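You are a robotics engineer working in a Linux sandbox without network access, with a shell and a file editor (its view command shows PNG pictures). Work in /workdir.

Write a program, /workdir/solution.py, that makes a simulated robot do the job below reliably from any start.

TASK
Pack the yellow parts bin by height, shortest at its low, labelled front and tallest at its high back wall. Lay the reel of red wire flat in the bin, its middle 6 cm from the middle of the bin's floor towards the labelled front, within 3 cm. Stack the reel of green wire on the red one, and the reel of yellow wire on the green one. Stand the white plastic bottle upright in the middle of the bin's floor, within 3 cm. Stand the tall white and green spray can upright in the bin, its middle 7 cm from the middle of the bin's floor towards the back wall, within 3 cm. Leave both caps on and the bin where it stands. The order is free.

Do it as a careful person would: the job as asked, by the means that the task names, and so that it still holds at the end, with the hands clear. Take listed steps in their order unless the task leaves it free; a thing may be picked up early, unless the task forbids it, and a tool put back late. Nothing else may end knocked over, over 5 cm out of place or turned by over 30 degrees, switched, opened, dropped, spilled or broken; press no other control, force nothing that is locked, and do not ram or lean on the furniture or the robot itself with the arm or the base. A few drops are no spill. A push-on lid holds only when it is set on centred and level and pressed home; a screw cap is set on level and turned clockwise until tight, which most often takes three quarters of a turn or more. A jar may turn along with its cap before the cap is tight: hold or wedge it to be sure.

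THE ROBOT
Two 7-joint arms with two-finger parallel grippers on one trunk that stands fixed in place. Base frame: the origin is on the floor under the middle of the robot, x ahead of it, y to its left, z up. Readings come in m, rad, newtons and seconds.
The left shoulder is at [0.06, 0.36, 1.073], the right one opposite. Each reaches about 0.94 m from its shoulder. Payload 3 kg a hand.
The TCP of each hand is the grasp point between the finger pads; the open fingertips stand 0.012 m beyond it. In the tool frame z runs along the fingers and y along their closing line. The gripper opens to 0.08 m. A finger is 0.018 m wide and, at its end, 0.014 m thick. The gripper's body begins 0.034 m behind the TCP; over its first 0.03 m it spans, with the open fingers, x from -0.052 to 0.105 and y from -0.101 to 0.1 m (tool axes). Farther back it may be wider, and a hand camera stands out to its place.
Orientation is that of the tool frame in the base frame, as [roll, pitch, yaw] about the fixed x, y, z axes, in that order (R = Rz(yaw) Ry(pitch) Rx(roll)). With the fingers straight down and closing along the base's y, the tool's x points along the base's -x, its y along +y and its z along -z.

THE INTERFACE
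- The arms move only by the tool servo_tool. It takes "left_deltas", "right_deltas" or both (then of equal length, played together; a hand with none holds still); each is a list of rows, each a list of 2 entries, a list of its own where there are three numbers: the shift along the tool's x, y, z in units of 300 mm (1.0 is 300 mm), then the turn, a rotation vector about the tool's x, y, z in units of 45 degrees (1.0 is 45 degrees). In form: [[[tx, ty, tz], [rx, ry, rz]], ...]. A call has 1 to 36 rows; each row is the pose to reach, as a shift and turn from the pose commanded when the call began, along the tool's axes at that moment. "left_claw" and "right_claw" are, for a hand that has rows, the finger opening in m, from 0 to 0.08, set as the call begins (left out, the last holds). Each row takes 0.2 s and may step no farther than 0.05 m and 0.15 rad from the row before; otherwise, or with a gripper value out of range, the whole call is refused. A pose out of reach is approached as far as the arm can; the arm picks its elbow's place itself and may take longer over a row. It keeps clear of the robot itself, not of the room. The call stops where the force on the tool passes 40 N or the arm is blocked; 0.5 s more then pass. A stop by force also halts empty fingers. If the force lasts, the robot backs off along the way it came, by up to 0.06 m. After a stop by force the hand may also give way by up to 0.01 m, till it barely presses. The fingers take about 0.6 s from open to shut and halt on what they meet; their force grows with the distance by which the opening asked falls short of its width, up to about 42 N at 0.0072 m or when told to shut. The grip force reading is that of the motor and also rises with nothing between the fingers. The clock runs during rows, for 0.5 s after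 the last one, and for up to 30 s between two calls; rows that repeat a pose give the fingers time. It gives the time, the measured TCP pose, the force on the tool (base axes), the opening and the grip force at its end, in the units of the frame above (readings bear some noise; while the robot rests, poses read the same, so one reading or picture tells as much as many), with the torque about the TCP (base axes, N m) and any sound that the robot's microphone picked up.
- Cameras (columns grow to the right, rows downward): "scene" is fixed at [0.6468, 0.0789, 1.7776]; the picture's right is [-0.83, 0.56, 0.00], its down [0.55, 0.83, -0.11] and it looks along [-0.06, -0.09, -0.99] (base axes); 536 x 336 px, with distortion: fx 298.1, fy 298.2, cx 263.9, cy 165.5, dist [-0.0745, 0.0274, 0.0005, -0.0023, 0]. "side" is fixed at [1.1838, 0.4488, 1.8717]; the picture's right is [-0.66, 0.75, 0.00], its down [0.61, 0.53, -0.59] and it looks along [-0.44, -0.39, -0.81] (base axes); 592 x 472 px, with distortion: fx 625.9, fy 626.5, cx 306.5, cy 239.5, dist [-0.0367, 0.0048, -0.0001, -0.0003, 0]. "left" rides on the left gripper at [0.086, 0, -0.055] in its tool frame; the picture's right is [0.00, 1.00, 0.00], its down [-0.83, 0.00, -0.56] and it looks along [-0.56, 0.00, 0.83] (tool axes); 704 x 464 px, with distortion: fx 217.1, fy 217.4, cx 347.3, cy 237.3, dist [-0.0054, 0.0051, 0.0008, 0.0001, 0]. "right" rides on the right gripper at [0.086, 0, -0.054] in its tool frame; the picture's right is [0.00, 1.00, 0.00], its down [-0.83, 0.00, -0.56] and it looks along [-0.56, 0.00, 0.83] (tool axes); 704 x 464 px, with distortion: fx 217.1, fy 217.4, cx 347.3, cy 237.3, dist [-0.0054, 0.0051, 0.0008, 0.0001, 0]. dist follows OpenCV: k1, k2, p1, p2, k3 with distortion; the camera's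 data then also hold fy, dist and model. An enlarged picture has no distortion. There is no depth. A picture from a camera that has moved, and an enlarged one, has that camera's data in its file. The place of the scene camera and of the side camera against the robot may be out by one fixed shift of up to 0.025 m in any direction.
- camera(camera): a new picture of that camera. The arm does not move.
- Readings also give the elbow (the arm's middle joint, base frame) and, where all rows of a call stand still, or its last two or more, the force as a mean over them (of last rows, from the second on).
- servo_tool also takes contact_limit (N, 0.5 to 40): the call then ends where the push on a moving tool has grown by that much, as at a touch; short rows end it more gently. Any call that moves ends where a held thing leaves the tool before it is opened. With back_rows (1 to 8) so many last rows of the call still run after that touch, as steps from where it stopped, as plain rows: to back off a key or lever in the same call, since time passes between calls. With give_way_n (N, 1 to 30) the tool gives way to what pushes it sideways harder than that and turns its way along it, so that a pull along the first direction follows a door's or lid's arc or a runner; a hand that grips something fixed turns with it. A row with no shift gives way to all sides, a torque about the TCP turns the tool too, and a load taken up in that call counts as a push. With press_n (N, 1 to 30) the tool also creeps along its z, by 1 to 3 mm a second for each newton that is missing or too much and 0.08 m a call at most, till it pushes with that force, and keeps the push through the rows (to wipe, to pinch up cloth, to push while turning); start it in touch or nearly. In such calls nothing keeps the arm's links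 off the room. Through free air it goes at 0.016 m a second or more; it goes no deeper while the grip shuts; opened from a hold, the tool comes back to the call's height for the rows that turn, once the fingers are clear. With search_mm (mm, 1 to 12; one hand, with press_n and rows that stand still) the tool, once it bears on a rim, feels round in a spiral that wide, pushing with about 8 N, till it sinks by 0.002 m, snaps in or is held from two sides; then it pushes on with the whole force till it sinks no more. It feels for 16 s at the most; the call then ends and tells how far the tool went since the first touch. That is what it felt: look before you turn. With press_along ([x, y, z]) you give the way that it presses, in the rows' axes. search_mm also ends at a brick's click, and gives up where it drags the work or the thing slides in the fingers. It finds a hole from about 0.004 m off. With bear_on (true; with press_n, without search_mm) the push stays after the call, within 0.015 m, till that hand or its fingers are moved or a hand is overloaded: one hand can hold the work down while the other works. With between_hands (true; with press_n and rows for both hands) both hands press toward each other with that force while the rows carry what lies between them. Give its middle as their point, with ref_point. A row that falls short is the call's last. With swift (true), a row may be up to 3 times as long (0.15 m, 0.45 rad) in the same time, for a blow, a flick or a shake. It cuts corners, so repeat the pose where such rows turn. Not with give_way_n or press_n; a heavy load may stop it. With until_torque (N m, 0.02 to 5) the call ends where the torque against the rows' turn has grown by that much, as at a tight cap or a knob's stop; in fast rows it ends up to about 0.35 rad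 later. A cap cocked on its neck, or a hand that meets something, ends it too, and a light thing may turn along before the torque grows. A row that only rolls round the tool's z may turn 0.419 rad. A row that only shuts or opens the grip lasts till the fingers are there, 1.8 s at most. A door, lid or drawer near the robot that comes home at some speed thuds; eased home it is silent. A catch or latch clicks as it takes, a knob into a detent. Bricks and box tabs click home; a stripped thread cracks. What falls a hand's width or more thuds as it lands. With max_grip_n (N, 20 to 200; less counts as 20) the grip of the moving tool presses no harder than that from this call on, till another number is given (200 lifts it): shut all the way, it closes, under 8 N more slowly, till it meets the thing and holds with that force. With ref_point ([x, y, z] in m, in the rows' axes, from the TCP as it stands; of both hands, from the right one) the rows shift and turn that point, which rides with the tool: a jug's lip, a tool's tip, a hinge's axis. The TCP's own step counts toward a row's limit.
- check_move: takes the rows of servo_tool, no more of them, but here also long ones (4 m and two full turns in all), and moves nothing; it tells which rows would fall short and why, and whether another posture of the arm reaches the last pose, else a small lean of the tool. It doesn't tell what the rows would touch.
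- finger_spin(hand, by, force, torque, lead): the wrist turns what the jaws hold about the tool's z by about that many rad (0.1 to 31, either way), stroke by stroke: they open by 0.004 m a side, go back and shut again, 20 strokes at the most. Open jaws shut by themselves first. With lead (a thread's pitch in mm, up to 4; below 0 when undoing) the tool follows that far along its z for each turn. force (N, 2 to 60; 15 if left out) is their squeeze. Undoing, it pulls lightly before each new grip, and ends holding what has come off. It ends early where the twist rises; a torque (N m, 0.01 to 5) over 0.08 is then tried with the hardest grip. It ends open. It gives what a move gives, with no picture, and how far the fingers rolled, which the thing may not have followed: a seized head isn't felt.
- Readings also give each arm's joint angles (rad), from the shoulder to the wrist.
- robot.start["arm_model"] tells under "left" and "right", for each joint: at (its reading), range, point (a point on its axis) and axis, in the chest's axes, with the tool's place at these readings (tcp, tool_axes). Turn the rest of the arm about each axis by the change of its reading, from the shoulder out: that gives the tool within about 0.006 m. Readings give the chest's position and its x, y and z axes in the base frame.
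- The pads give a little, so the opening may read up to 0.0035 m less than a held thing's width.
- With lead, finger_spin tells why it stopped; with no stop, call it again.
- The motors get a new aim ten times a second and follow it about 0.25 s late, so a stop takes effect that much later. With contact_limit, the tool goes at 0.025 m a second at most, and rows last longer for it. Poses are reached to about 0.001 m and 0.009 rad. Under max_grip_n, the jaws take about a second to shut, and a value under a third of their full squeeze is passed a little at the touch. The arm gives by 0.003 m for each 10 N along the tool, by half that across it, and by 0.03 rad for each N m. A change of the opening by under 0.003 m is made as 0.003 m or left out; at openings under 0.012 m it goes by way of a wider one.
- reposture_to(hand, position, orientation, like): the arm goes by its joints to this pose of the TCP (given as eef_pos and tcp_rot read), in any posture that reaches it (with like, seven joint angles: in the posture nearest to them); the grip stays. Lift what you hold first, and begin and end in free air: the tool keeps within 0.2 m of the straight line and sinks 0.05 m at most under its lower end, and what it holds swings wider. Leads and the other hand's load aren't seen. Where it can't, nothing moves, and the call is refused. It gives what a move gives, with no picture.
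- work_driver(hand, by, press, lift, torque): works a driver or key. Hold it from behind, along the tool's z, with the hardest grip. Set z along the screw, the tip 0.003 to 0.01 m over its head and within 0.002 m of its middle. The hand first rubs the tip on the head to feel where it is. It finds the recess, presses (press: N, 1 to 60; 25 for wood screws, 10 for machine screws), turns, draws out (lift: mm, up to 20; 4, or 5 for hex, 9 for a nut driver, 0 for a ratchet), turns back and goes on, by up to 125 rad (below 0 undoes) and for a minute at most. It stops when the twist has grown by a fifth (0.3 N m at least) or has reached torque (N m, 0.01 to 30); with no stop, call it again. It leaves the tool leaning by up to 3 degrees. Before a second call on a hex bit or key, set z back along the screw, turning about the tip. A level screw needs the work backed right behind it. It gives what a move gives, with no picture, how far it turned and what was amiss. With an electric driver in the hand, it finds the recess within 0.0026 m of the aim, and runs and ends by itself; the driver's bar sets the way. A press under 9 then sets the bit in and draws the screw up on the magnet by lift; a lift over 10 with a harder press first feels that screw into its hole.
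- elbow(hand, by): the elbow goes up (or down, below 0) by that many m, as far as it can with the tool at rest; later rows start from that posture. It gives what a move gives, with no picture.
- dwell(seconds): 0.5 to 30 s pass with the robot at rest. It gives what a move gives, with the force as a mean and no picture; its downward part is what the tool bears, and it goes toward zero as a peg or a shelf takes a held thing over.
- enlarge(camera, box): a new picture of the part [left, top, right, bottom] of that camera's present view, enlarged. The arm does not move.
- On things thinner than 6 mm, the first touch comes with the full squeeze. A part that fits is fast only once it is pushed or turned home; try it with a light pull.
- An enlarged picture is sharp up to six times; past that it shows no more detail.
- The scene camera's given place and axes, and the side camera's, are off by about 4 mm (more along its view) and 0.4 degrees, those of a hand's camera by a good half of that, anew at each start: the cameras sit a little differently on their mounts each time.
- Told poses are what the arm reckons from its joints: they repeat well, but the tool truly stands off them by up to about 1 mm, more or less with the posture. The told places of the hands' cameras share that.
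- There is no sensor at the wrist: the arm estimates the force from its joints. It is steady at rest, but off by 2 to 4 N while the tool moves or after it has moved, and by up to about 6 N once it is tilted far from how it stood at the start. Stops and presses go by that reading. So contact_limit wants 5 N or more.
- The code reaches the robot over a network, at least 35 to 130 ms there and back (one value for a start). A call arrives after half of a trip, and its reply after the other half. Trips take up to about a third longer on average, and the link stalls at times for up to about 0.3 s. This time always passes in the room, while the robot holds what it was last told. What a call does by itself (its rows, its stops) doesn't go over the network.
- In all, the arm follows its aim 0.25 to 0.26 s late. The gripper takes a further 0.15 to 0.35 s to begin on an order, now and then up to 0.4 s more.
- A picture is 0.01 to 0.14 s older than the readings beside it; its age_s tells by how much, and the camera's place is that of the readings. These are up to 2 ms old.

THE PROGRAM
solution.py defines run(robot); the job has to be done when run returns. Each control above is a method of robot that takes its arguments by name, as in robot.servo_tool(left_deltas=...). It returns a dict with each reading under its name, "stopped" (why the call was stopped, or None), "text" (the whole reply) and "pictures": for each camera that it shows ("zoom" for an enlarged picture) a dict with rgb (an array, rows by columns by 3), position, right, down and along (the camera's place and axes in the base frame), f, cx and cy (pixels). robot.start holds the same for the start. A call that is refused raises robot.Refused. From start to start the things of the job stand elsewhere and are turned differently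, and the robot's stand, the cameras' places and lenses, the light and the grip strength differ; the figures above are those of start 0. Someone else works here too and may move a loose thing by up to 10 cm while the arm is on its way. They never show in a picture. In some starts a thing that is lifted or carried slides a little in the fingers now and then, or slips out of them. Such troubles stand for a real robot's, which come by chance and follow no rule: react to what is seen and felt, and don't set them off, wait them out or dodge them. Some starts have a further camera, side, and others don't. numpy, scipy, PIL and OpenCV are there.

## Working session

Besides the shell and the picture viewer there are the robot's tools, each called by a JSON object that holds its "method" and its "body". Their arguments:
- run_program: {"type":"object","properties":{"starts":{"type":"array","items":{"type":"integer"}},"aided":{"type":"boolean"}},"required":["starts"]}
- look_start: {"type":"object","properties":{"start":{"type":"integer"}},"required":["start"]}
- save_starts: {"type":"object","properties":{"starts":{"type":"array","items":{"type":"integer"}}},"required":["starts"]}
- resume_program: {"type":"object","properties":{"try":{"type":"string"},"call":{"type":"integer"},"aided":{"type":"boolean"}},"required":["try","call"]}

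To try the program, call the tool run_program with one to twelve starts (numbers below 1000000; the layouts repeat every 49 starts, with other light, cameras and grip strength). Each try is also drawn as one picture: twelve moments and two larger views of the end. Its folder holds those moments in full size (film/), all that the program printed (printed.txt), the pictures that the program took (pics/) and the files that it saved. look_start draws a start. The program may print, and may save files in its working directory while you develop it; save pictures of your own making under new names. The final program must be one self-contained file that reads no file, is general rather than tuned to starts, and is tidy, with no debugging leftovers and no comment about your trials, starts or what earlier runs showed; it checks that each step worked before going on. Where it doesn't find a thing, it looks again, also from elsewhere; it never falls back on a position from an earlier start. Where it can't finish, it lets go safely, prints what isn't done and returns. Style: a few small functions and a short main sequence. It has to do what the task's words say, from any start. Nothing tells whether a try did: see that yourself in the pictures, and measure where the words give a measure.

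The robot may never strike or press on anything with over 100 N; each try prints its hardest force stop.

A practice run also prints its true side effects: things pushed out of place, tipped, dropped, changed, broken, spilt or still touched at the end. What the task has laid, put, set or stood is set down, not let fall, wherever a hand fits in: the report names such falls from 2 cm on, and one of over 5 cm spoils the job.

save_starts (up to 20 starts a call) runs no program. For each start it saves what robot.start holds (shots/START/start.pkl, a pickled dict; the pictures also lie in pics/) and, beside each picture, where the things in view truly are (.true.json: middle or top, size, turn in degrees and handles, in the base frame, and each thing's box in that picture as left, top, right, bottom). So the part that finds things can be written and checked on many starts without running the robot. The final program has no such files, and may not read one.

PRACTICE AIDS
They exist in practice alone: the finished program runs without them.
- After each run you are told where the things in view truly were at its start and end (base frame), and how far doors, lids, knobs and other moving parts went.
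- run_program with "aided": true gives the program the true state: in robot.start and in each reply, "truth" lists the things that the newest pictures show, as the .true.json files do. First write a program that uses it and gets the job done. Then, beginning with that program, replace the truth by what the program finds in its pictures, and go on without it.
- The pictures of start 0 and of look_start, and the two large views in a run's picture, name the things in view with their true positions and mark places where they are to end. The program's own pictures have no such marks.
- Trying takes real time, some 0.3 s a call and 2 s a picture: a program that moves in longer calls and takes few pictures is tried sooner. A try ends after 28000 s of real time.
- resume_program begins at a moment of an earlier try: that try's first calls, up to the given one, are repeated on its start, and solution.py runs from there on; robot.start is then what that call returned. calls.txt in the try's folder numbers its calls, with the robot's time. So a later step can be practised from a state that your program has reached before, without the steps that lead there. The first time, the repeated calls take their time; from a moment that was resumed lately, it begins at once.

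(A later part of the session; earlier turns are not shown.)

```bash
cd /workdir; cat v2/e_*.py v2/f_*.py
```

```text
# ---------------------------------------------------------------- planning

def comfort(arm, poses, gap, blocks, least):
    """Tool poses' merits, by the room round hand and forearm and the arm's ease (-inf: won't do), and wrist rolls."""
    hand, merit = hand_points(gap), np.full(len(poses), -np.inf)
    reached, joints, points = arm.solve(poses)
    for i in np.flatnonzero(reached):
        body = carried(hand, poses[i])
        forearm = np.vstack([np.linspace(2.07 * points[i, 6] - 1.07 * poses[i, :3], points[i, 5], 4),
                             np.linspace(points[i, 5], points[i, 3], 8)])
        room = min(distance(body, blocks), 2 * (body[:, 2].min() - BENCH) + 0.005,
                   distance(forearm, blocks) - 0.058, forearm[:, 2].min() - BENCH - 0.07)
        if room > least:
            overhang = body[body[:, 2] < BENCH + 0.15, 0].max(initial=poses[i, 0]) - poses[i, 0]
            merit[i] = 0.01 * np.log(min(room, 0.02)) - 0.01 * max(1.1 - joints[i, 3], 0) - 0.06 * overhang
    return merit, joints[:, 6]


def grips(bench, name):
    """Where to grip a thing, firmest first; below 0, a reel on its edge is to be laid on its other face."""
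    pose = bench.poses[name]
    usual = GRIPS[name] if bench.inside(pose) else GRIPS[name][:2]
    if tilt(pose) < 1 or name == "bottle":
        return usual
    return [CAN_BODY] if name == "can" else [side * grip for grip in usual for side in (1, -1)]


def grasps(pose, grip):
    """Tool poses that grip a thing, each with the pitch at which the thing then stands upright."""
    yaws, pitches = np.reshape(np.meshgrid(YAWS, PITCHES), (2, -1))
    standing = np.round(pitches - (tilt(pose) - np.pi * (grip < 0)) * np.cos(yaws), 2)
    keep = (tilt(pose) * np.abs(np.sin(yaws)) < 0.2) & (np.abs(standing) < 1.65)
    point = placed(np.array([0, 0, grip]), pose)
    return np.array([(*point, yaw + heading(pose), pitch) for yaw, pitch in zip(yaws, pitches)])[keep], standing[keep]


def set_downs(bench, goals, grip, pitch):
    """Tool poses that bring a thing to these goals, and each one's goal by number."""
    yaws = YAWS + bench.poses["bin"][5]
    poses = []
    for goal in goals:
        # The hand meets the bin's walls before a reel is quite down on its floor.
        short = 0.018 * (bench.inside(goal) and goal[2] < FLOOR + 0.02)
        poses += [(*goal[:2], goal[2] + abs(grip) + short, yaw, pitch) for yaw in yaws]
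    return np.array(poses), np.repeat(np.arange(len(goals)), len(yaws))


def slack(move):
    """How far a thing could slide down in the fingers and still be held."""
    return SHAPES[move.name].height / 2 - abs(move.grip) + 0.012


def carry_path(bench, move, roll=None):
    """The way from pick to over put, no higher than hand and load need to clear things."""
    # A tall load that slid out has to land well under the fingers, or they would push it over.
    ground = BENCH + (0.005 if move.name in REELS else 0.025)
    sagged = raised(bench.poses[move.name], -slack(move))
    load = (placed(SHAPES[move.name].skin, sagged) - move.pick[:3]) @ tool_axes(move.pick)
    points, blocks = np.vstack([hand_points(WIDTH[move.name]), load]), bench.blocks(move.name)
    poses = move.arm.line(raised(move.pick, 0.02), raised(move.put, slack(move) + 0.005), roll)
    for pose in poses:
        body = carried(points, pose)
        beside, above = gaps(body, blocks)
        pose[2] += max(0.01 - above[beside < 0.022].min(initial=1), ground - body[:, 2].min(), 0)
    strides = np.linalg.norm(np.diff(poses, axis=0) * (1, 1, 0, 0.1, 0.1), axis=1)
    travelled = np.append(0, np.cumsum(strides))
    poses[:, 2] = (poses[:, 2] - 2 * np.abs(travelled - travelled[:, None])).max(1)
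    return poses


def is_reachable(bench, move):
    ends = [raised(end, max(TRAVEL - end[2], 0.05)) for end in (move.pick, move.put)]
    return move.arm.solve(np.vstack([carry_path(bench, move)[::3], ends]))[0].all()


class Planner:
    """Chooses moves. Each mishap adds some chance to the choice, so that a bad grasp isn't taken every time."""

    def __init__(self, arms):
        self.arms, self.mishaps, self.random = arms, 0, np.random.default_rng(0)

    def options(self, bench, name, goals, arm, grip):
        """Some good moves for one arm and grip, with their merits."""
        pose, blocks = bench.poses[name], bench.blocks(name)
        picks, standing = grasps(pose, grip)
        take, before = comfort(arm, picks, WIDTH[name] + 0.016, blocks, 0.004)
        take += 0.001 * min(self.mishaps, 5) * self.random.standard_normal(len(picks))
        take -= 0.05 * max(-arm.side * pose[1], 0)
        for pitch in np.unique(standing[np.isfinite(take)]):
            puts, ranks = set_downs(bench, goals, grip, pitch)
            if distance(carried(HAND, puts[0]), prisms(name, goals[0])) < 0.001 and name == "can":
                continue
            leave, after = comfort(arm, puts, WIDTH[name] + 0.009, blocks, 0.001)
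            merit = np.where(standing == pitch, take - 0.006 * pitch ** 2, -np.inf)[:, None] + leave - 0.002 * ranks
            merit -= 0.002 * np.abs(after - before[:, None])
            spins = pose[5] + puts[:, 3] - picks[:, 3:4]
            if name == "bottle" and bench.inside(goals[0]):
                skew = np.abs(wrap(spins - bench.poses["bin"][5], np.pi))
                merit -= np.where(skew < 0.3, 0.02 * skew, np.inf)
            for i, j in zip(*np.unravel_index(np.argsort(-merit, None)[:40:8], merit.shape)):
                if np.isfinite(merit[i, j]):
                    goal = upright(*goals[ranks[j]][:3], spins[i, j])
                    yield merit[i, j], Move(name, arm, grip, picks[i], puts[j], goal)

    def move(self, bench, name, goals):
        """The best move that brings a thing to one of these goals, or None."""
        core = SHAPES[name].skin * (0.8, 0.8, 1)
        goals = [goal for goal in goals if distance(placed(core, raised(goal, 0.006)), bench.blocks(name)) > 0]
        for grip in grips(bench, name) if goals else ():
            options = [option for arm in self.arms for option in self.options(bench, name, goals, arm, grip)]
            for _, move in sorted(options, key=lambda option: -option[0]):
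                if is_reachable(bench, move):
                    return move
        return None

    def packing(self, bench, name, halts=()):
        """A move into the bin, or else to one of these halts."""
        return self.move(bench, name, bench.goals(name)) or self.move(bench, name, halts)

    def making_way(self, bench, name):
        """A move after which a thing can be packed: of things out of the bin, of itself, or of its neighbours."""
        for other in reversed(ORDER[ORDER.index(name) + 1:]):
            if bench.inside(bench.poses[other]):
                return self.move(bench, other, bench.spare_spots(other)[:6])
        near = sorted((other for other in ORDER if other != name and not bench.inside(bench.poses[other])),
                      key=lambda other: np.linalg.norm(bench.poses[other][:2] - bench.poses[name][:2]))
        for others in [(), *combinations(near, 1), *combinations(near[:3], 2)]:
            cleared = bench.changed(dict.fromkeys(others))
            spots = bench.spare_spots(name, *others)
            halts = first(3, (spot for spot in spots if self.packing(cleared.changed({name: spot}), name)))
            move = self.packing(cleared, name, halts)
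            if move and others:
                spots = (spot for spot in bench.spare_spots(others[0])
                         if self.packing(cleared.changed({others[0]: spot}), name, halts))
                move = self.move(bench, others[0], first(3, spots))
            if move:
                return move
        return None

    def shoving(self, bench, name):
        """The fingers don't reach a reel on the bin's floor: a move of the can that pushes the red one to its place."""
        pose = bench.poses[name]
        if name != "red reel" or tilt(pose) or bench.miss(name) < 0.025:
            return None
        wanted = min((goal[:2] - pose[:2] for goal in bench.goals(name)), key=np.linalg.norm)
        for way in sorted(ring(1, 0, sides=36)[:, :2], key=lambda way: -way @ wanted)[:8]:
            foot = np.append(pose[:2] - 0.059 * way, FLOOR)
            if bench.inside(foot) and distance(foot[None], bench.blocks("can")) > 0.03:
                move = self.move(bench, "can", [upright(*raised(foot, SHAPES["can"].height / 2))])
                return move and move._replace(shove=way * (way @ wanted + 0.006))
        return None


# ---------------------------------------------------------------- the job

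class Job:
    """Looks, plans and moves one thing at a time, and looks again wherever a step didn't work."""

    def __init__(self, robot):
        readings = dict(robot.start)
        self.arms = [Arm(robot, hand, readings) for hand in ("right", "left")]
        self.bench, self.planner, self.fallen = Bench({}, []), Planner(self.arms), set()

    def survey(self, *doubted):
        """Look the bench over with both hands, again from elsewhere while something is missing."""
        last = dict(self.bench.poses)
        for x, shift, z in ((0.63, 0, 1.15), (0.7, 0.06, 1.08), (0.56, -0.06, 1.08), (0.63, 0, 1.15)):
            views = []
            for y in (0.4, 0.14):
                for arm in self.arms:
                    arm.fly([x, arm.side * y + shift, z, 0, 0])
                views += [arm.look() for arm in self.arms]
            if "bin" in last:
                views.append(self.look_into_bin(last["bin"], z))
            missing = self.bench.update(views, doubted)
            if not missing:
                return
            self.bench.poses, doubted = {**last, **self.bench.poses}, missing
        raise Stuck(f"I can't find the {' or the '.join(missing)}")

    def look_into_bin(self, pose, height):
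        """A view from straight over the bin, whose walls hide its floor from the sides."""
        arm, other = sorted(self.arms, key=lambda arm: -arm.side * pose[1])
        other.park()
        arm.fly([pose[0] - 0.03, pose[1], height, 0, 0])
        return arm.look()

    def approach(self, move):
        """Bring the open fingers round a thing, looking on the way; False if it isn't there or the way is blocked."""
        arm, pick = move.arm, move.pick
        for other in self.arms:
            if other is not arm:
                other.park()
        if not arm.fly(raised(pick, max(TRAVEL - pick[2], 0.08)), WIDTH[move.name] + 0.016):
            return False
        for height in (0.05, 0):
            if not self.bench.unchanged(arm.look(), move.name):
                return False
            pick = np.array([*placed(np.array([0, 0, move.grip]), self.bench.poses[move.name]), *pick[3:]])
            shifted = np.linalg.norm((pick - move.pick)[:3]) > 0.009
            if shifted or not arm.move(raised(pick, height), step=0.01, contact_limit=9):
                return False
        return True

    def carry(self, move):
        """Take a held thing to its goal and lower it till it bears; False if it is lost or meets something."""
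        arm = move.arm
        if not arm.follow(carry_path(self.bench, move, arm.read("joint angles")[6]), step=0.02):
            return False
        for _ in range(2):
            if arm.holds(move.name) and arm.pose()[2] > move.put[2] + 0.004:
                arm.move(raised(move.put, -0.006), step=0.004, contact_limit=7)
        return arm.holds(move.name) and arm.pose()[2] < move.put[2] + slack(move) + 0.003

    def put_back(self, move):
        """Return a held thing to where it was taken from."""
        arm = move.arm
        height = max(arm.pose()[2], FLOOR + 0.16 + SHAPES[move.name].height / 2 + move.grip)
        if arm.rise(height) and arm.move(raised(move.pick, height - move.pick[2])):
            arm.move(raised(move.pick, -0.004), step=0.004, contact_limit=9)

    def transfer(self, move):
        """Carry out a move; False where things have to be looked over again."""
        name, arm = move.name, move.arm
        if not self.approach(move):
            return False
        move = move._replace(pick=arm.pose())
        arm.fingers(0)
        gripped = arm.holds(name)
        if gripped and name == "can" and name in self.fallen and not tilt(self.bench.poses[name]):
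            # A fall can unseat the cap, which the can is lifted by: press it home.
            arm.move(raised(move.pick, -0.025), step=0.002, contact_limit=24)
        arrived = gripped and self.carry(move)
        if arrived and move.shove is not None:
            arm.slide(move.shove)
            arrived = False
        if gripped and not arrived and arm.holds(name):
            self.put_back(move)
        if gripped and not arm.holds(name):
            self.fallen.add(name)
        arm.fingers(WIDTH[name] + 0.009)
        if not arrived:
            return False
        self.fallen.discard(name)
        self.bench.poses[name] = move.goal
        return arm.rise(max(TRAVEL, move.put[2] + 0.08)) and self.bench.unchanged(arm.look(), name)

    def next_move(self):
        """What to do next, or None when all is in place. What fell into place is set down anew if it can be gripped."""
        for name in ORDER:
            done, move = self.bench.in_place(name), None
            if name in self.fallen or not done:
                move = self.planner.packing(self.bench, name) or self.planner.shoving(self.bench, name)
            if not move and not done:
                move = self.planner.making_way(self.bench, name)
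                if not move:
                    raise Stuck(f"the hand can't get at the {name}")
            if move:
                return move
            self.fallen.discard(name)
        return None

    def undone(self):
        return [name for name in ORDER if len(self.bench.poses) < len(SHAPES) or not self.bench.in_place(name)]

    def pack(self):
        """Move things until a survey shows them all in place."""
        for _ in range(MOST_MOVES):
            move = self.next_move()
            if not move:
                self.survey()
                if not self.undone():
                    return
            elif not self.transfer(move):
                self.planner.mishaps += 1
                self.survey(*self.fallen)


def run(robot):
    job = Job(robot)
    try:
        job.survey()
        job.pack()
    except (Stuck, robot.Refused) as reason:
        print(f"Stopped: {reason}")
    for arm in job.arms:
        arm.let_go()
        arm.park()
    print(f"Not done: {', '.join(job.undone())}" if job.undone() else "The bin is packed.")
```

```bash
cd /workdir; cat v2/a_*.py
```

```text
"""Pack the parts bin by height: three stacked reels at its front, the bottle in its middle, the can at its back.

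A thing's pose is (x, y, z, tip about x, tip about y, spin), taken at its middle.
A tool pose is (x, y, z, yaw, pitch); at yaw 0 and pitch 0 the fingers point down and the camera is on the robot's side.
"""
import copy
from collections import namedtuple
from contextlib import suppress
from itertools import combinations, islice

import cv2
import numpy as np
from scipy.ndimage import map_coordinates
from scipy.spatial import ConvexHull
from scipy.spatial.transform import Rotation

# Heights of the bench top, of the bin's floor and of an empty hand that clears everything.
BENCH = 0.76
FLOOR = BENCH + 0.004
TRAVEL = BENCH + 0.26
REELS = ("red reel", "green reel", "yellow reel")
ORDER = (*REELS, "bottle", "can")
MOST_MOVES = 25
# Where things belong, from the middle of the bin's floor towards its back wall.
ALONG = {"red reel": -0.06, "bottle": 0.0, "can": 0.07}
# Where a thing may be gripped, along its axis from its middle, firmest first; and how wide it is there.
GRIPS = {**dict.fromkeys(REELS, (0.007, 0.013, 0.02)), "bottle": (0.0495,), "can": (0.0755,)}
CAN_BODY = 0.03
WIDTH = {**dict.fromkeys(REELS, 0.053), "bottle": 0.03, "can": 0.052}
# The hand's turns and slants that a grasp is chosen from.
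YAWS, PITCHES = np.radians(np.arange(0, 360, 10)), np.radians((-48, -33, -20, -10, 0, 10, 21, 33, 48))
# The least ratings for a thing to be still where it was, and to be found anew.
STILL_THERE = {**dict.fromkeys(REELS, 0.27), "bottle": 0.27, "can": 0.27, "bin": 0.17}
SURE = {**dict.fromkeys(REELS, 0.72), "bottle": 0.75, "can": 0.7, "bin": 0.6}

# With a shove (x, y), the thing is only a tool: it slides that far from put, pushing another, and is taken back.
Move = namedtuple("Move", "name arm grip pick put goal shove", defaults=[None])


class Stuck(Exception):
    """The job can't go on."""


# ---------------------------------------------------------------- shapes

def first(count, items):
    return list(islice(items, count))


def wrap(angle, period=2 * np.pi):
    return (angle + period / 2) % period - period / 2


def unit(vectors):
    return vectors / (np.linalg.norm(vectors, axis=-1, keepdims=True) + 1e-9)


def turn(yaw, pitch=0.0):
    return Rotation.from_euler("ZY", np.stack(np.broadcast_arrays(yaw, pitch), -1)).as_matrix()


def tool_axes(poses):
    return turn(poses[..., 3], np.pi + poses[..., 4])


def thing_axes(poses):
    return Rotation.from_rotvec(poses[..., 3:] * (1, 1, 0)).as_matrix() @ turn(poses[..., 5])


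def box(x0, x1, y0, y1, z0, z1):
    return np.array([(x, y, z) for x in (x0, x1) for y in (y0, y1) for z in (z0, z1)])


def ring(radius, z, half=(0, 0), sides=24):
    """A level circle, or with half a rectangle that has corners of this radius."""
    angles = (np.arange(sides) + 0.5) * 2 * np.pi / sides
    round_ = np.stack([np.cos(angles), np.sin(angles)], 1)
    return np.hstack([radius * round_ + np.sign(round_) * half, np.full((sides, 1), z)])


def drum(radius, z0, z1, half=(0, 0), sides=24):
    return np.vstack([ring(radius, z, half, sides) for z in (z0, z1)])


def slab(half_width, *profile):
    return np.array([(x, y, z) for x, z in profile for y in (-half_width, half_width)])


def skin(corners, spacing):
    """Points spread over a convex body's surface."""
    points = [corners]
    for a, b, c in corners[ConvexHull(corners).simplices]:
        n = int(np.linalg.norm([a - b, b - c, c - a], axis=1).max() / spacing * 1.5) + 2
        i, j = np.mgrid[0:1:n * 1j, 0:1:n * 1j].reshape(2, -1, 1)
        points.append((a + i * (b - a) + j * (c - a))[(i + j <= 1.001)[:, 0]])
    points = np.vstack(points)
    return points[np.unique(np.round(points / spacing), axis=0, return_index=True)[1]]


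def edges(corners, spacing):
    """Samples along a convex body's edges: place, step along the edge and the normals of the two faces."""
    hull, samples = ConvexHull(corners), []
    for face, (simplex, neighbours) in enumerate(zip(hull.simplices, hull.neighbors)):
        for opposite, other in enumerate(neighbours):
            normals = hull.equations[[face, other], :3]
            if face < other and normals[0] @ normals[1] < 0.9999:
                a, b = corners[np.delete(simplex, opposite)]
                n = int(np.linalg.norm(b - a) / spacing) + 1
                samples += [(a + (b - a) * (i + 0.5) / n, (b - a) / n, *normals) for i in range(n)]
    return np.array(samples)


class Shape:
    """A thing's convex parts, the tone in which it stands out, and marks: (tone, points, normals) of telling colour."""

    def __init__(self, parts, tone, marks=(), spacing=0.012):
        self.parts, self.tone, self.marks = parts, tone, marks
        self.corners = np.vstack(parts)
        self.height = np.ptp(self.corners[:, 2])
        self.skin = np.vstack([skin(part, 0.008) for part in parts])
        self.edges = np.vstack([edges(part, spacing) for part in parts]).transpose(1, 0, 2)


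def band(tone, radius, heights, rise=0.0):
    points = np.vstack([ring(radius, z, sides=10) for z in heights])
    return tone, points, unit(points * (1, 1, 0) + (0, 0, rise * radius))


def bin_wall(u0, u1, v0, v1, top):
    corners = box(u0, u1, v0, v1, 0, top)
    corners[:, :2] -= np.sign(corners[:, :2]) * 0.004 * (1 - corners[:, 2:] / 0.125)
    return corners - (0, 0, 0.0625)


def bottle_body(bottom):
    return np.vstack([drum(0.0105, bottom, 0.02, (0.01, 0.023), 16), ring(0.011, 0.031)])


def pile(name, below):
    """A reel with so many others under it."""
    return Shape([drum(0.027, -0.012 - 0.024 * below, 0.012)], "dark", [band(name.split()[0], 0.023, (-0.004, 0.004))])


# What the things look like.
PILES = {name: [pile(name, below) for below in range(3)] for name in REELS}
SHAPES = {name: PILES[name][0] for name in REELS}
SHAPES["can"] = Shape(
    [drum(0.0262, -0.0915, 0.0915), drum(0.0262, 0.09, 0.0915)],
    "white", [band("green", 0.026, (-0.075, -0.065)), band("bright", 0.018, (0.09,), 0.7)])
SHAPES["bottle"] = Shape(
    [bottle_body(-0.0585), bottle_body(0.017), drum(0.0155, 0.0405, 0.0595), drum(0.0155, 0.058, 0.0595)],
    "white", [band("bright", 0.009, (0.058,), 0.7), band("bright", 0.018, (0.02,), 0.7)])
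SHAPES["bin"] = Shape(
    [bin_wall(-0.1175, 0.1175, 0.072, 0.075, 0.125), bin_wall(-0.1175, 0.1175, -0.075, -0.072, 0.125),
     bin_wall(0.1145, 0.1175, -0.075, 0.075, 0.125), bin_wall(-0.1175, -0.1145, -0.075, 0.075, 0.067)],
    "yellow", [("yellow", box(0.111, 0.112, -0.03, 0.03, 0.035, 0.045), (-1, 0, 0))], 0.02)
# The bin as an obstacle: sides, back, front and the front's two posts.
BIN_WALLS = [box(*sides, 0, top) - (0, 0, 0.0625) for *sides, top in (
    (-0.1175, 0.1175, 0.07, 0.075, 0.125), (-0.1175, 0.1175, -0.075, -0.07, 0.125),
    (0.1085, 0.1175, -0.075, 0.075, 0.125), (-0.1175, -0.1115, -0.075, 0.075, 0.065),
    (-0.118, -0.114, 0.061, 0.075, 0.125), (-0.118, -0.114, -0.075, -0.061, 0.125))]

# The hand in tool axes: fingertips, finger, palm, and the palm with its side box, wrist, camera and camera bracket.
TIP = np.vstack([box(-0.009, 0.009, 0.04, 0.0493, -0.005, -0.005),
                 box(-0.0068, 0.0068, 0.04, 0.05, 0.0107, 0.0107)])[::2]
FINGERTIPS = Shape([TIP, TIP * (1, -1, 1)], "dark", spacing=0.002)
FINGER = np.vstack([box(-0.009, 0.009, 0, 0.014, 0.012, -0.006), box(-0.012, 0.014, 0.008, 0.032, -0.03, -0.036)])
PALM = np.vstack([box(-0.017, 0.017, -0.097, 0.097, -0.034, -0.04), box(-0.021, 0.021, -0.103, 0.103, -0.046, -0.11),
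                  drum(0.032, -0.092, -0.107, sides=12)])
HAND = np.vstack([skin(part, 0.006) for part in (
    PALM, box(-0.052, -0.028, -0.017, 0.017, -0.045, -0.083),
    np.vstack([drum(0.044, -0.109, -0.17, sides=16), box(-0.033, 0.033, -0.088, 0.088, -0.113, -0.14)]),
    slab(0.02, (0.097, -0.049), (0.112, -0.071), (0.091, -0.086), (0.076, -0.064)),
    slab(0.008, (0.028, -0.089), (0.033, -0.101), (0.08, -0.067), (0.085, -0.079)))])
FINGER_SKIN = skin(FINGER, 0.004)


def both_fingers(points, gap):
    return [(points + (0, gap / 2, 0)) * (1, side, 1) for side in (1, -1)]


def hand_points(gap):
    return np.vstack([HAND, *both_fingers(FINGER_SKIN, gap)])


def carried(points, tool):
    return points @ tool_axes(tool).T + tool[:3]


def raised(pose, by):
    return pose + by * (np.arange(len(pose)) == 2)


def placed(points, pose):
    return points @ thing_axes(pose).T + pose[:3]


def upright(x, y, z, spin=0.0):
    return np.array([x, y, z, 0, 0, spin])


def tilt(pose):
    return np.hypot(pose[3], pose[4])


def tipped_to(pose, angle):
    return pose * np.repeat([1, angle / tilt(pose), 1], (3, 2, 1))


def heading(pose):
    """The way that a tipped thing's top points."""
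    return np.arctan2(-pose[3], pose[4])


def shape_at(name, pose):
    """What shows of a thing; a reel makes one outline with those that it lies on."""
    return PILES[name][min(int((pose[2] - BENCH) / 0.024), 2)] if name in REELS and not tilt(pose) else SHAPES[name]


def in_front(corners, point, eye):
    """Whether a convex body is on the eye's side of a point."""
    planes = ConvexHull(corners).equations
    return planes[(planes @ (*point, 1)).argmax()] @ (*eye, 1) < 0


def prisms(name, pose):
    """A thing as upright prisms: x, y, yaw, half length, half width, corner radius, top."""
    yaw = heading(pose) if tilt(pose) else pose[5]
    found = []
    for part in BIN_WALLS if name == "bin" else SHAPES[name].parts:
        corners = placed(part, pose) @ turn(yaw)
        low, high = corners.min(0), corners.max(0)
        a, b, _ = (high - low) / 2
        radius = min(a, b) if abs(a - b) < 0.002 and not tilt(pose) else min(a, b, 0.005)
        found.append((*(turn(yaw) @ (low + high) / 2)[:2], yaw, a, b, radius, high[2]))
    return found


def gaps(points, blocks):
    """How far each point is beside each prism, and how far above it."""
    x, y, yaw, a, b, radius, top = np.reshape(blocks, (-1, 7)).T[..., None]
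    dx, dy = points[:, 0] - x, points[:, 1] - y
    u = np.maximum(np.abs(dx * np.cos(yaw) + dy * np.sin(yaw)) - a + radius, 0)
    v = np.maximum(np.abs(dy * np.cos(yaw) - dx * np.sin(yaw)) - b + radius, 0)
    return np.sqrt(u * u + v * v) - radius, points[:, 2] - top


def distance(points, blocks):
    beside, above = np.maximum(gaps(points, blocks), 0)
    return np.sqrt((beside * beside + above * above).min(initial=1))


def overlap(one, other):
    """Whether two (name, pose) claim the same space."""
    for (name, pose), (rival, there) in ((one, other), (other, one)):
        core = placed(np.outer(np.linspace(-0.5, 0.5, 5), (0, 0, SHAPES[name].height - 0.024)), pose)
        x, y, z = ((core - there[:3]) @ thing_axes(there)).T
        if ((np.hypot(x, y) < 0.035) & (np.abs(z) < SHAPES[rival].height / 2 + 0.004)).any():
            return True
    return False
```

```bash
cd /workdir; cat v2/c_*.py; cat v2/z_dev.py; cat dev/r5.py; cat build.sh mk.sh
```

```text
# ---------------------------------------------------------------- arms

class Arm:
    """One arm: its camera, its kinematics and its moves."""

    def __init__(self, robot, hand, readings):
        self.robot, self.hand, self.readings = robot, hand, readings
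        model = robot.start["arm_model"][hand]
        chest, origin = np.array(robot.start["chest axes"]).T, np.array(robot.start["chest position"])
        self.rest, self.limits = np.array(model["at"]), np.array(model["range"])
        self.points, self.axes = model["point"] @ chest.T + origin, model["axis"] @ chest.T
        self.tcp, self.tool = chest @ model["tcp"] + origin, chest @ np.transpose(model["tool_axes"])
        self.shoulder, self.side = self.points[0], np.sign(self.points[0, 1])
        self.camera_shift = self.calibrate(robot.start["pictures"][hand])

    def read(self, what):
        return np.array(self.readings[f"{self.hand}_{what}"])

    def frame(self):
        return self.read("eef_pos"), Rotation.from_euler("xyz", self.read("tcp_rot")).as_matrix()

    def pose(self):
        place, axes = self.frame()
        yaw = np.arctan2(-axes[0, 1], axes[1, 1])
        return np.array([*place, yaw, np.arctan2(axes[2, 0], -axes[2, 2])])

    def calibrate(self, picture):
        """How far the camera sits off its told place, from where it sees the open fingertips."""
        place, axes = self.frame()
        own = {axis: picture[axis] @ axes for axis in ("right", "down", "along")}
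        view = View({**picture, **own, "position": (picture["position"] - place) @ axes})
        return -refine(FINGERTIPS, np.zeros(6), np.repeat([0.003, 0], 3), [view], rounds=14, count=200)[:3]

    def look(self):
        """A new view from this hand's camera, blank where the hand itself shows."""
        picture = self.robot.camera(camera=self.hand)["pictures"][self.hand]
        place, axes = self.frame()
        hidden = [part @ axes.T + place for part in (PALM[:16], *both_fingers(FINGER, self.read("finger_gap")))]
        return View({**picture, "position": picture["position"] + axes @ self.camera_shift}).without(hidden)

    def forward(self, joints):
        """For sets of joint angles: the tool's place and axes, and each joint's axis and place."""
        spin, shift, axes, points = np.tile(np.eye(3), (len(joints), 1, 1)), 0, [], []
        for axis, point, angle in zip(self.axes, self.points, (joints - self.rest).T):
            axes.append(spin @ axis)
            points.append(spin @ point + shift)
            spin = spin @ Rotation.from_rotvec(angle[:, None] * axis).as_matrix()
            shift = points[-1] - spin @ point
        return spin @ self.tcp + shift, spin @ self.tool, np.stack(axes, 1), np.stack(points, 1)

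    def bearing(self, places):
        return np.arctan2(places[..., 1] - self.shoulder[1], places[..., 0] - self.shoulder[0])

    def solve(self, poses):
        """For tool poses: whether they are reached with room to spare, the joint angles and the joints' places."""
        low, high = self.limits[:, 0] + 0.08, self.limits[:, 1] - 0.08
        low[3] = 0.7
        swing, middle = self.bearing(poses) - self.bearing(self.tcp), self.limits[6].mean()
        twist = poses[:, 3] - np.arctan2(-self.tool[0, 1], self.tool[1, 1]) - swing
        joints = np.tile(self.rest, (len(poses), 1))
        joints[:, 0] += np.sign(self.axes[0, 2]) * swing
        joints[:, 6] = middle + wrap(self.rest[6] + np.sign(self.axes[6, 2]) * twist - middle)
        for _ in range(20):
            place, tool, axes, points = self.forward(joints)
            twist = Rotation.from_matrix(tool_axes(poses) @ tool.transpose(0, 2, 1)).as_rotvec()
            error = np.hstack([poses[:, :3] - place, 0.3 * twist])
            jacobian = np.concatenate([np.cross(axes, place[:, None] - points), 0.3 * axes], 2)
            square = jacobian.transpose(0, 2, 1) @ jacobian + 4e-4 * np.eye(6)
            step = (jacobian @ np.linalg.solve(square, error[..., None]))[..., 0]
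            joints = (joints + step / np.maximum(1, np.abs(step).max(1, keepdims=True) / 0.4)).clip(low, high)
        spare = (np.abs(joints[:, 2]) < 0.7) & (np.abs(joints[:, 6] - middle) < np.ptp(self.limits[6]) / 2 - 0.25)
        return spare & (np.linalg.norm(error, axis=1) < 0.001), joints, points

    def line(self, start, goal, roll=None):
        """Poses from start to goal, turning the way that the last joint (now at roll) allows and staying in reach."""
        goal = np.array(goal, float)
        before, after = self.solve(np.array([start, goal]))[1][:, 6]
        spin = np.sign(self.axes[6, 2]) * (after - (before if roll is None else roll))
        spin += self.bearing(goal) - self.bearing(start)
        goal[3] = start[3] + spin + wrap(goal[3] - start[3] - spin)
        count = int(max(np.linalg.norm(goal[:3] - start[:3]) / 0.01, np.hypot(*(goal - start)[3:]) / 0.05)) + 2
        poses = np.linspace(start, goal, count)
        wrists = poses[:, :3] - 0.207 * tool_axes(poses)[:, :, 2] - self.shoulder
        reach = np.linalg.norm(wrists, axis=1)
        excess = np.maximum(reach - np.maximum(0.77, np.linspace(reach[0], reach[-1], count)), 0)
        poses[:, :2] -= wrists[:, :2] * (excess / reach)[:, None]
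        return poses

    def servo(self, rows, claw=None, **options):
        options[f"{self.hand}_deltas"] = np.reshape(rows, (-1, 2, 3)).tolist()
        if claw is not None:
            options[f"{self.hand}_claw"] = float(min(claw, 0.08))
        self.readings.update(self.robot.servo_tool(**options))
        return not self.readings["stopped"]

    def follow(self, poses, step=0.045, **options):
        """Pass through tool poses in even rows; False if the arm was stopped or fell short."""
        while len(poses):
            place, axes = self.frame()
            turns = Rotation.from_matrix(axes.T @ tool_axes(poses)).as_rotvec()
            way = np.vstack([np.zeros(6), np.hstack([(poses[:, :3] - place) @ axes, turns])])
            strides = np.linalg.norm(np.diff(way, axis=0).reshape(-1, 2, 3), axis=2)
            rows = np.append(0, np.cumsum((strides / (step, 0.135)).max(1)))
            end = max(np.searchsorted(rows, 22) - 1, 1)
            marks = np.linspace(0, rows[end], int(rows[end]) + 2)[1:]
            way = np.transpose([np.interp(marks, rows, column) for column in way.T]) / np.repeat([0.3, np.pi / 4], 3)
            if not self.servo(way, **options) or np.linalg.norm(self.pose()[:3] - poses[end - 1, :3]) > 0.008:
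                return False
            poses = poses[end:]
        return True

    def move(self, goal, **options):
        return self.follow(self.line(self.pose(), goal, self.read("joint angles")[6])[1:], **options)

    def rise(self, height):
        pose = self.pose()
        return pose[2] > height - 0.005 or self.move(raised(pose, height - pose[2]))

    def slide(self, shift):
        """Lift a held thing just clear of the ground and move it gently sideways."""
        low = raised(self.pose(), 0.006)
        self.follow(np.array([low, low + np.pad(shift, (0, 3))]), step=0.004, contact_limit=7)

    def fly(self, goal, claw=0.08):
        """Take the empty hand to a high pose, over everything on the bench."""
        if abs(self.read("joint angles")[2]) > 0.7:
            self.park()
        return self.rise(TRAVEL) and self.move(goal, claw=claw)

    def park(self):
        """Go out of the way, and there undo the twist that the upper arm gathers as it works."""
        goal = np.array([0.42, self.side * 0.45, 1.12, 0, 0])
        parked = np.linalg.norm(self.pose()[:3] - goal[:3]) < 0.01 or self.rise(TRAVEL) and self.move(goal)
        if parked and abs(self.read("joint angles")[2]) > 0.35:
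            posture = self.solve(goal[None])[1][0].tolist()
            with suppress(self.robot.Refused):
                self.readings.update(self.robot.reposture_to(
                    hand=self.hand, position=goal[:3].tolist(), orientation=[np.pi, 0, np.pi], like=posture))

    def fingers(self, gap):
        self.servo(np.zeros((4, 6)), claw=gap)

    def holds(self, name):
        return abs(self.read("finger_gap") - WIDTH[name]) < 0.005

    def let_go(self):
        """Lower whatever is still held till it bears, and release it."""
        if self.read("grip_force") > 10:
            pose = self.pose()
            self.move(raised(pose, BENCH + 0.015 - pose[2]), step=0.004, contact_limit=7)
            self.fingers(self.read("finger_gap") + 0.009)


# ================================================================ DEV TRAILER
import pickle as _pickle, time as _time, traceback as _tb
_TRUE = {"red reel": "red wire reel", "green reel": "green wire reel", "yellow reel": "yellow wire reel", "bottle": "alcohol bottle", "can": "activator can", "bin": "parts bin"}
_F = None
_W = {}
def _say(*a):
    print(*a, file=_F, flush=True)
def _r(x, n=3):
    return np.round(np.asarray(x, float), n).tolist()
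def _absorb(r):
    for x in r.get('truth') or ():
        for n, t in _TRUE.items():
            if x['name'] == t and 'centre' in x:
                c = x['centre']
                _W[n] = np.array([c[0], c[1], c[2] + {'bottle': 0.0015, 'can': 0.015}.get(n, 0), x['tilt'], x['yaw'] + 90])
def _errs(bench, names=None):
    o = []
    for n in names or _TRUE:
        p = bench.poses.get(n)
        if p is None: o.append(f'{n[:3]} ?'); continue
        if n not in _W: o.append(f'{n[:3]} {_r(p)}'); continue
        w = _W[n]; d = (p[:3] - w[:3]) * 1000
        s = f'{n[:3]} {d[0]:.0f},{d[1]:.0f}' + (f',{d[2]:.0f}' if n != 'bin' and abs(d[2]) > 2 else '')
        if n in ('bin', 'bottle'): s += f' a{np.degrees(wrap(p[5] - np.radians(w[4]), np.pi)):.0f}'
        if tilt(p) or w[3] > 3: s += f' tilt {np.degrees(tilt(p)):.0f}/{w[3]}'
        o.append(s)
    return ' | '.join(o)
class _Proxy:
    def __init__(s, robot):
        s.robot, s.start, s.Refused, s.log, s.n = robot, robot.start, robot.Refused, [], 0
        s.log.append(('start', {}, s.pack(robot.start))); _absorb(robot.start)
    def pack(s, r):
        r = {k: v for k, v in r.items() if k != 'text'}
        r['pictures'] = {k: {**p, 'rgb': cv2.imencode('.png', p['rgb'])[1]} for k, p in (r.get('pictures') or {}).items()}
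        return r
    def __getattr__(s, name):
        def call(**kw):
            r = getattr(s.robot, name)(**kw); s.n += 1; _absorb(r)
            s.log.append((name, kw, s.pack(r)))
            if name != 'camera':
                h = 'left' if 'left_deltas' in kw or kw.get('hand') == 'left' else 'right'
                _say(f"    {s.n} t{r['t']:.0f} {h[0]} rows{len(kw.get(h + '_deltas', ()))} {_r(r[h + '_eef_pos'])} gap {r[h + '_finger_gap']:.4f}", (r['stopped'] or '')[:100], r.get('sound') or '')
            return r
        return call
def _wrap(cls, name, after):
    f = getattr(cls, name)
    def g(self, *a, **k):
        t = _time.process_time(); r = f(self, *a, **k); after(self, a, r, _time.process_time() - t); return r
    setattr(cls, name, g)
_wrap(Bench, 'update', lambda b, a, r, t: _say(f'SURVEY {t:.0f}s missing {r} doubted {a[1:]}:', _errs(b)))
_wrap(Bench, 'unchanged', lambda b, a, r, t: _say(f'  LOOK {r}', _errs(b, [a[1]])))
_wrap(Job, 'next_move', lambda j, a, r, t: _say(f'PLAN {t:.0f}s ->', r and (r.name, r.arm.hand, r.grip, _r(r.pick), _r(r.put))))
_wrap(Job, 'transfer', lambda j, a, r, t: _say(f'DONE {a[0].name} {r}', _errs(j.bench, [a[0].name]), 'true', _r(_W.get(a[0].name, ()))))
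_run = run
def run(robot):
    global _F
    _F = open('trace.txt', 'w'); _W.clear()
    p = _Proxy(robot)
    try:
        _run(p)
    except Exception:
        _say(_tb.format_exc()); print(_tb.format_exc()[-600:])
    finally:
        _pickle.dump(p.log, open('log.pkl', 'wb'))
def _resumed(p, name, call):
    """Dev only: a Job for a resumed try, from the earlier try's log."""
    log = _pickle.load(open(f'/workdir/runs/{name}/log.pkl', 'rb'))
    now, start = p.start, dict(log[0][2])
    start['pictures'] = {k: {**q, 'rgb': cv2.imdecode(q['rgb'], 1)} for k, q in start['pictures'].items()}
    for _, _, r in log[:call + 1]: _absorb(r)
    p.start = start; p.log[0] = log[0]
    job = Job(p)
    for _, _, r in log[:call + 1]: job.arms[0].readings.update({k: v for k, v in r.items() if k != 'pictures'})
    p.log.append(('resume', {}, {**job.arms[0].readings, 'pictures': {}, 'truth': [x for _, _, r in log[:call + 1] for x in r.get('truth') or ()]}))
    job.bench.poses = {n: upright(*w[:3], np.radians(w[4])) for n, w in _W.items()}
    job.bench.poses['bin'][2] = BENCH + 0.0625
    return job
_carry = Job.carry
_SPOTS = [(-0.038, 0.017), (-0.034, 0.016), (-0.025, 0.027), (-0.04, 0.022)]
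def _astray(self, move):
    if move.name != 'red reel' or getattr(self, 'astray', 0) or not self.bench.inside(move.goal):
        return _carry(self, move)
    self.astray, arm = 1, move.arm
    u, v = _SPOTS[int(self.bench.poses['green reel'][0] * 1e5) % 4]
    put = move.put.copy(); put[:2] = self.bench.in_bin(u, abs(v) * np.sign(self.bench.bin_place(move.goal)[1]))
    if not arm.follow(carry_path(self.bench, move._replace(put=put), arm.read("joint angles")[6]), step=0.02):
        return False
    arm.move(raised(put, 0.02), step=0.004, contact_limit=7)
    _say('ASTRAY', u, v); print('astray', u, v)
    arm.fingers(0.062)
    return False
Job.carry = _astray
#!/bin/sh
cd /workdir
cat v2/[a-f]_*.py > solution.py
[ "$1" = final ] || cat v2/z_dev.py >> solution.py
python -c "import ast;ast.parse(open('solution.py').read())" && wc -l solution.py
#!/bin/sh
# mk.sh test.py : dev build whose _run is replaced by the test's
cd /workdir; ./build.sh; cat "$1" >> solution.py
```

```bash
cd /workdir; for s in 208 213 218; do echo == $s; cat runs/035_start$s/calls.txt | head -32 | tr '\n' ';' | sed 's/servo_tool/S/g; s/camera/C/g'; echo; done; python3 -c "
from PIL import Image
ims=[Image.open('runs/035_start203/film/%s'%n) for n in ['04_52s.png','05_61s.png','06_67s.png','11_114s.png']]
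print([i.size for i in ims])
w,h=ims[0].size
o=Image.new('RGB',(2*w,2*h))
for k,i in enumerate(ims): o.paste(i,((k%2)*w,(k//2)*h))
o.save('/tmp/f203.png')
"
```

```text
== 208
1 1.1 s S;2 2.9 s S;3 4.7 s S;4 4.8 s C;5 4.9 s C;6 6.7 s S;7 8.5 s S;8 8.6 s C;9 8.7 s C;10 41.1 s S;11 42.9 s S;12 42.9 s C;13 51.2 s S;14 51.2 s C;15 53.9 s S;16 55.7 s S;17 60.7 s S;18 64.9 s S;19 66.6 s S;20 68.2 s S;21 68.3 s C;22 73.2 s S;23 77.4 s S;24 77.5 s C;25 85.8 s S;26 85.9 s C;27 88.6 s S;28 90.3 s S;29 94.6 s S;30 98.8 s S;31 100.3 s S;32 102.2 s S;
== 213
1 1.1 s S;2 2.4 s S;3 4.4 s S;4 4.4 s C;5 4.5 s C;6 6.3 s S;7 8.1 s S;8 8.1 s C;9 8.2 s C;10 40.5 s S;11 45.5 s S;12 46.4 s S;13 46.5 s C;14 54.7 s S;15 54.8 s C;16 57.4 s S;17 59.2 s S;18 64.0 s S;19 68.5 s S;20 69.7 s S;21 71.4 s S;22 73.0 s S;23 73.0 s C;24 80.4 s S;25 82.7 s reposture_to;26 87.6 s S;27 89.2 s S;28 89.2 s C;29 97.5 s S;30 97.6 s C;31 100.2 s S;32 101.9 s S;
== 218
1 1.1 s S;2 2.5 s S;3 4.1 s S;4 4.1 s C;5 4.2 s C;6 6.0 s S;7 7.8 s S;8 7.8 s C;9 7.9 s C;10 40.2 s S;11 42.6 s S;12 42.7 s C;13 50.9 s S;14 50.9 s C;15 53.6 s S;16 55.4 s S;17 60.3 s S;18 61.1 s S;19 65.3 s S;20 67.0 s S;21 68.6 s S;22 68.6 s C;23 74.4 s S;24 78.8 s S;25 78.9 s C;26 87.4 s S;27 87.5 s C;28 90.1 s S;29 91.8 s S;30 95.8 s S;31 100.1 s S;32 101.6 s S;
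[(640, 400), (640, 400), (640, 400), (640, 400)]
```

View /tmp/f203.png

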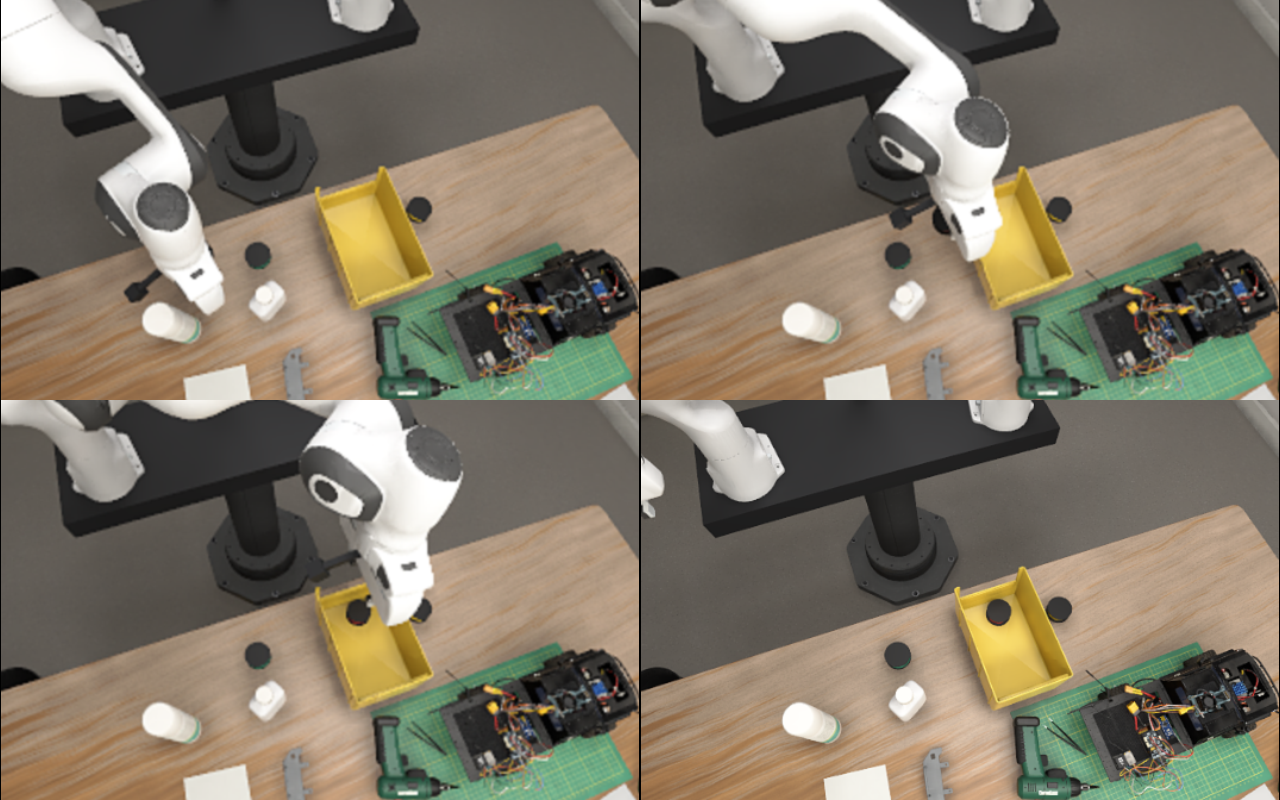

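```bash
cd /workdir; cp solution.py final_v3_backup.py; cp -r v2 dev/v2_035; cmp solution.py runs/035_start203/solution.py && echo same; ls dev; for f in dev/r3.py dev/r4.py; do echo "== $f"; cat $f; done; ./build.sh
```

```text
same
cal.pkl
m0.png
m1.png
p0.txt
p1.txt
q.pkl
r1.py
r2.py
r3.py
r4.py
r5.py
r6.py
solution_aided2.py
v2_016
v2_021
v2_024
v2_035
== dev/r3.py
def _run(p):
    job = _resumed(p, '016_start103', 67)
    for arm in job.arms:
        print(arm.hand, arm.read('grip_force'), _r(arm.pose()))
        arm.let_go()
        print(arm.read('finger_gap'), _r(arm.pose()))
        arm.park()
== dev/r4.py
def _run(p):
    job = _resumed(p, '025_start39', 18)
    arm = job.arms[0]
    job.bench.poses['red reel'] = upright(*arm.pose()[:2], FLOOR + .012)
    pose = arm.pose(); pose[:2] = job.bench.in_bin(*_SPOT)
    arm.move(pose, step=0.02); arm.move(raised(pose, 0.825 - pose[2]), step=0.004, contact_limit=7)
    arm.fingers(0.062); job.fallen.add('red reel')
    job.survey('red reel')
    try:
        job.pack()
    except Stuck as e:
        print('Stuck', e)
    print(job.undone())
_SPOT = (-0.03, -0.016)
1075 solution.py
```

{"method": "run_program", "body": {"starts": [203], "aided": true}}

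```text
start 203: the program ran to its end; ended at 275 s after 127 calls; force stops 0; side effects: none; picture: runs/036_start203/film.png
truly, at the start (base frame, m): red wire reel middle [0.664, -0.253, 0.772], turned -107.0 degrees; parts bin top [0.71, 0.1, 0.764], turned -90.0 degrees; green wire reel middle [0.654, -0.119, 0.772], turned -165.0 degrees; yellow wire reel middle [0.67, 0.244, 0.772], turned 26.0 degrees; alcohol bottle middle [0.757, -0.125, 0.818], turned -59.0 degrees; activator can middle [0.752, -0.294, 0.837], turned 7.0 degrees; can cap middle [0.752, -0.294, 0.92], turned 7.0 degrees; lid middle [0.757, -0.125, 0.87], turned -60.0 degrees; parts bin middle [0.71, 0.1, 0.822], turned -90.0 degrees; radio aerial middle [0.873, 0.223, 0.859], turned to 0.6 degrees (shut -45.0, open 3.0); motor lead middle [0.897, 0.286, 0.863], turned to -0.0 degrees (shut 0.0, open 60.0); fresh paper towel middle [0.9, -0.27, 0.76], its own corners [[0.852, -0.205, 0.76], [0.839, -0.324, 0.76], [0.948, -0.335, 0.76], [0.961, -0.216, 0.76]], 100% lying open; battery socket middle [0.921, 0.257, 0.869], turned to 0.0 degrees (shut -25.0, open 0.0); video lead middle [0.949, 0.311, 0.935], turned to 0.0 degrees (shut -50.0, open 50.0); video loom middle [0.937, 0.299, 0.898], turned to -0.0 degrees (shut -25.0, open 25.0); cooling fan middle [0.95, 0.347, 0.946], turned to 0.0 degrees (shut 0.0, open 360.0)
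truly, at the end (base frame, m): red wire reel middle [0.659, 0.088, 0.776], turned -124.0 degrees; green wire reel middle [0.663, 0.086, 0.8], turned 160.0 degrees; yellow wire reel middle [0.661, 0.085, 0.824], turned 37.0 degrees; alcohol bottle middle [0.716, 0.102, 0.822], turned -89.0 degrees; activator can middle [0.782, 0.101, 0.841], turned 37.0 degrees
truly, parts that move: radio aerial turns from -45 (shut) to 3 (open) degrees: 0.6 at the start, 0.6 to 0.6 on the way, 0.6 at the end; motor lead turns from 0 (shut) to 60 (open) degrees: -0 at the start, -0 to -0 on the way, -0 at the end; battery socket turns from -25 (shut) to 0 (open) degrees: 0 at the start, 0 to 0 on the way, 0 at the end; video lead turns from -50 (shut) to 50 (open) degrees: 0 at the start, 0 to 0 on the way, 0 at the end; video loom turns from -25 (shut) to 25 (open) degrees: -0 at the start, -0 to -0 on the way, -0 at the end; cooling fan turns from 0 (shut) to 360 (open) degrees: 0 at the start, 0 to 0 on the way, 0 at the end; rear wheel turns from 0 (shut) to 360 (open) degrees: 0 at the start, 0 to 0 on the way, 0 at the end; video aerial turns from -50 (shut) to 50 (open) degrees: 0 at the start, 0 to 0 on the way, 0 at the end
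The bin is packed.
```

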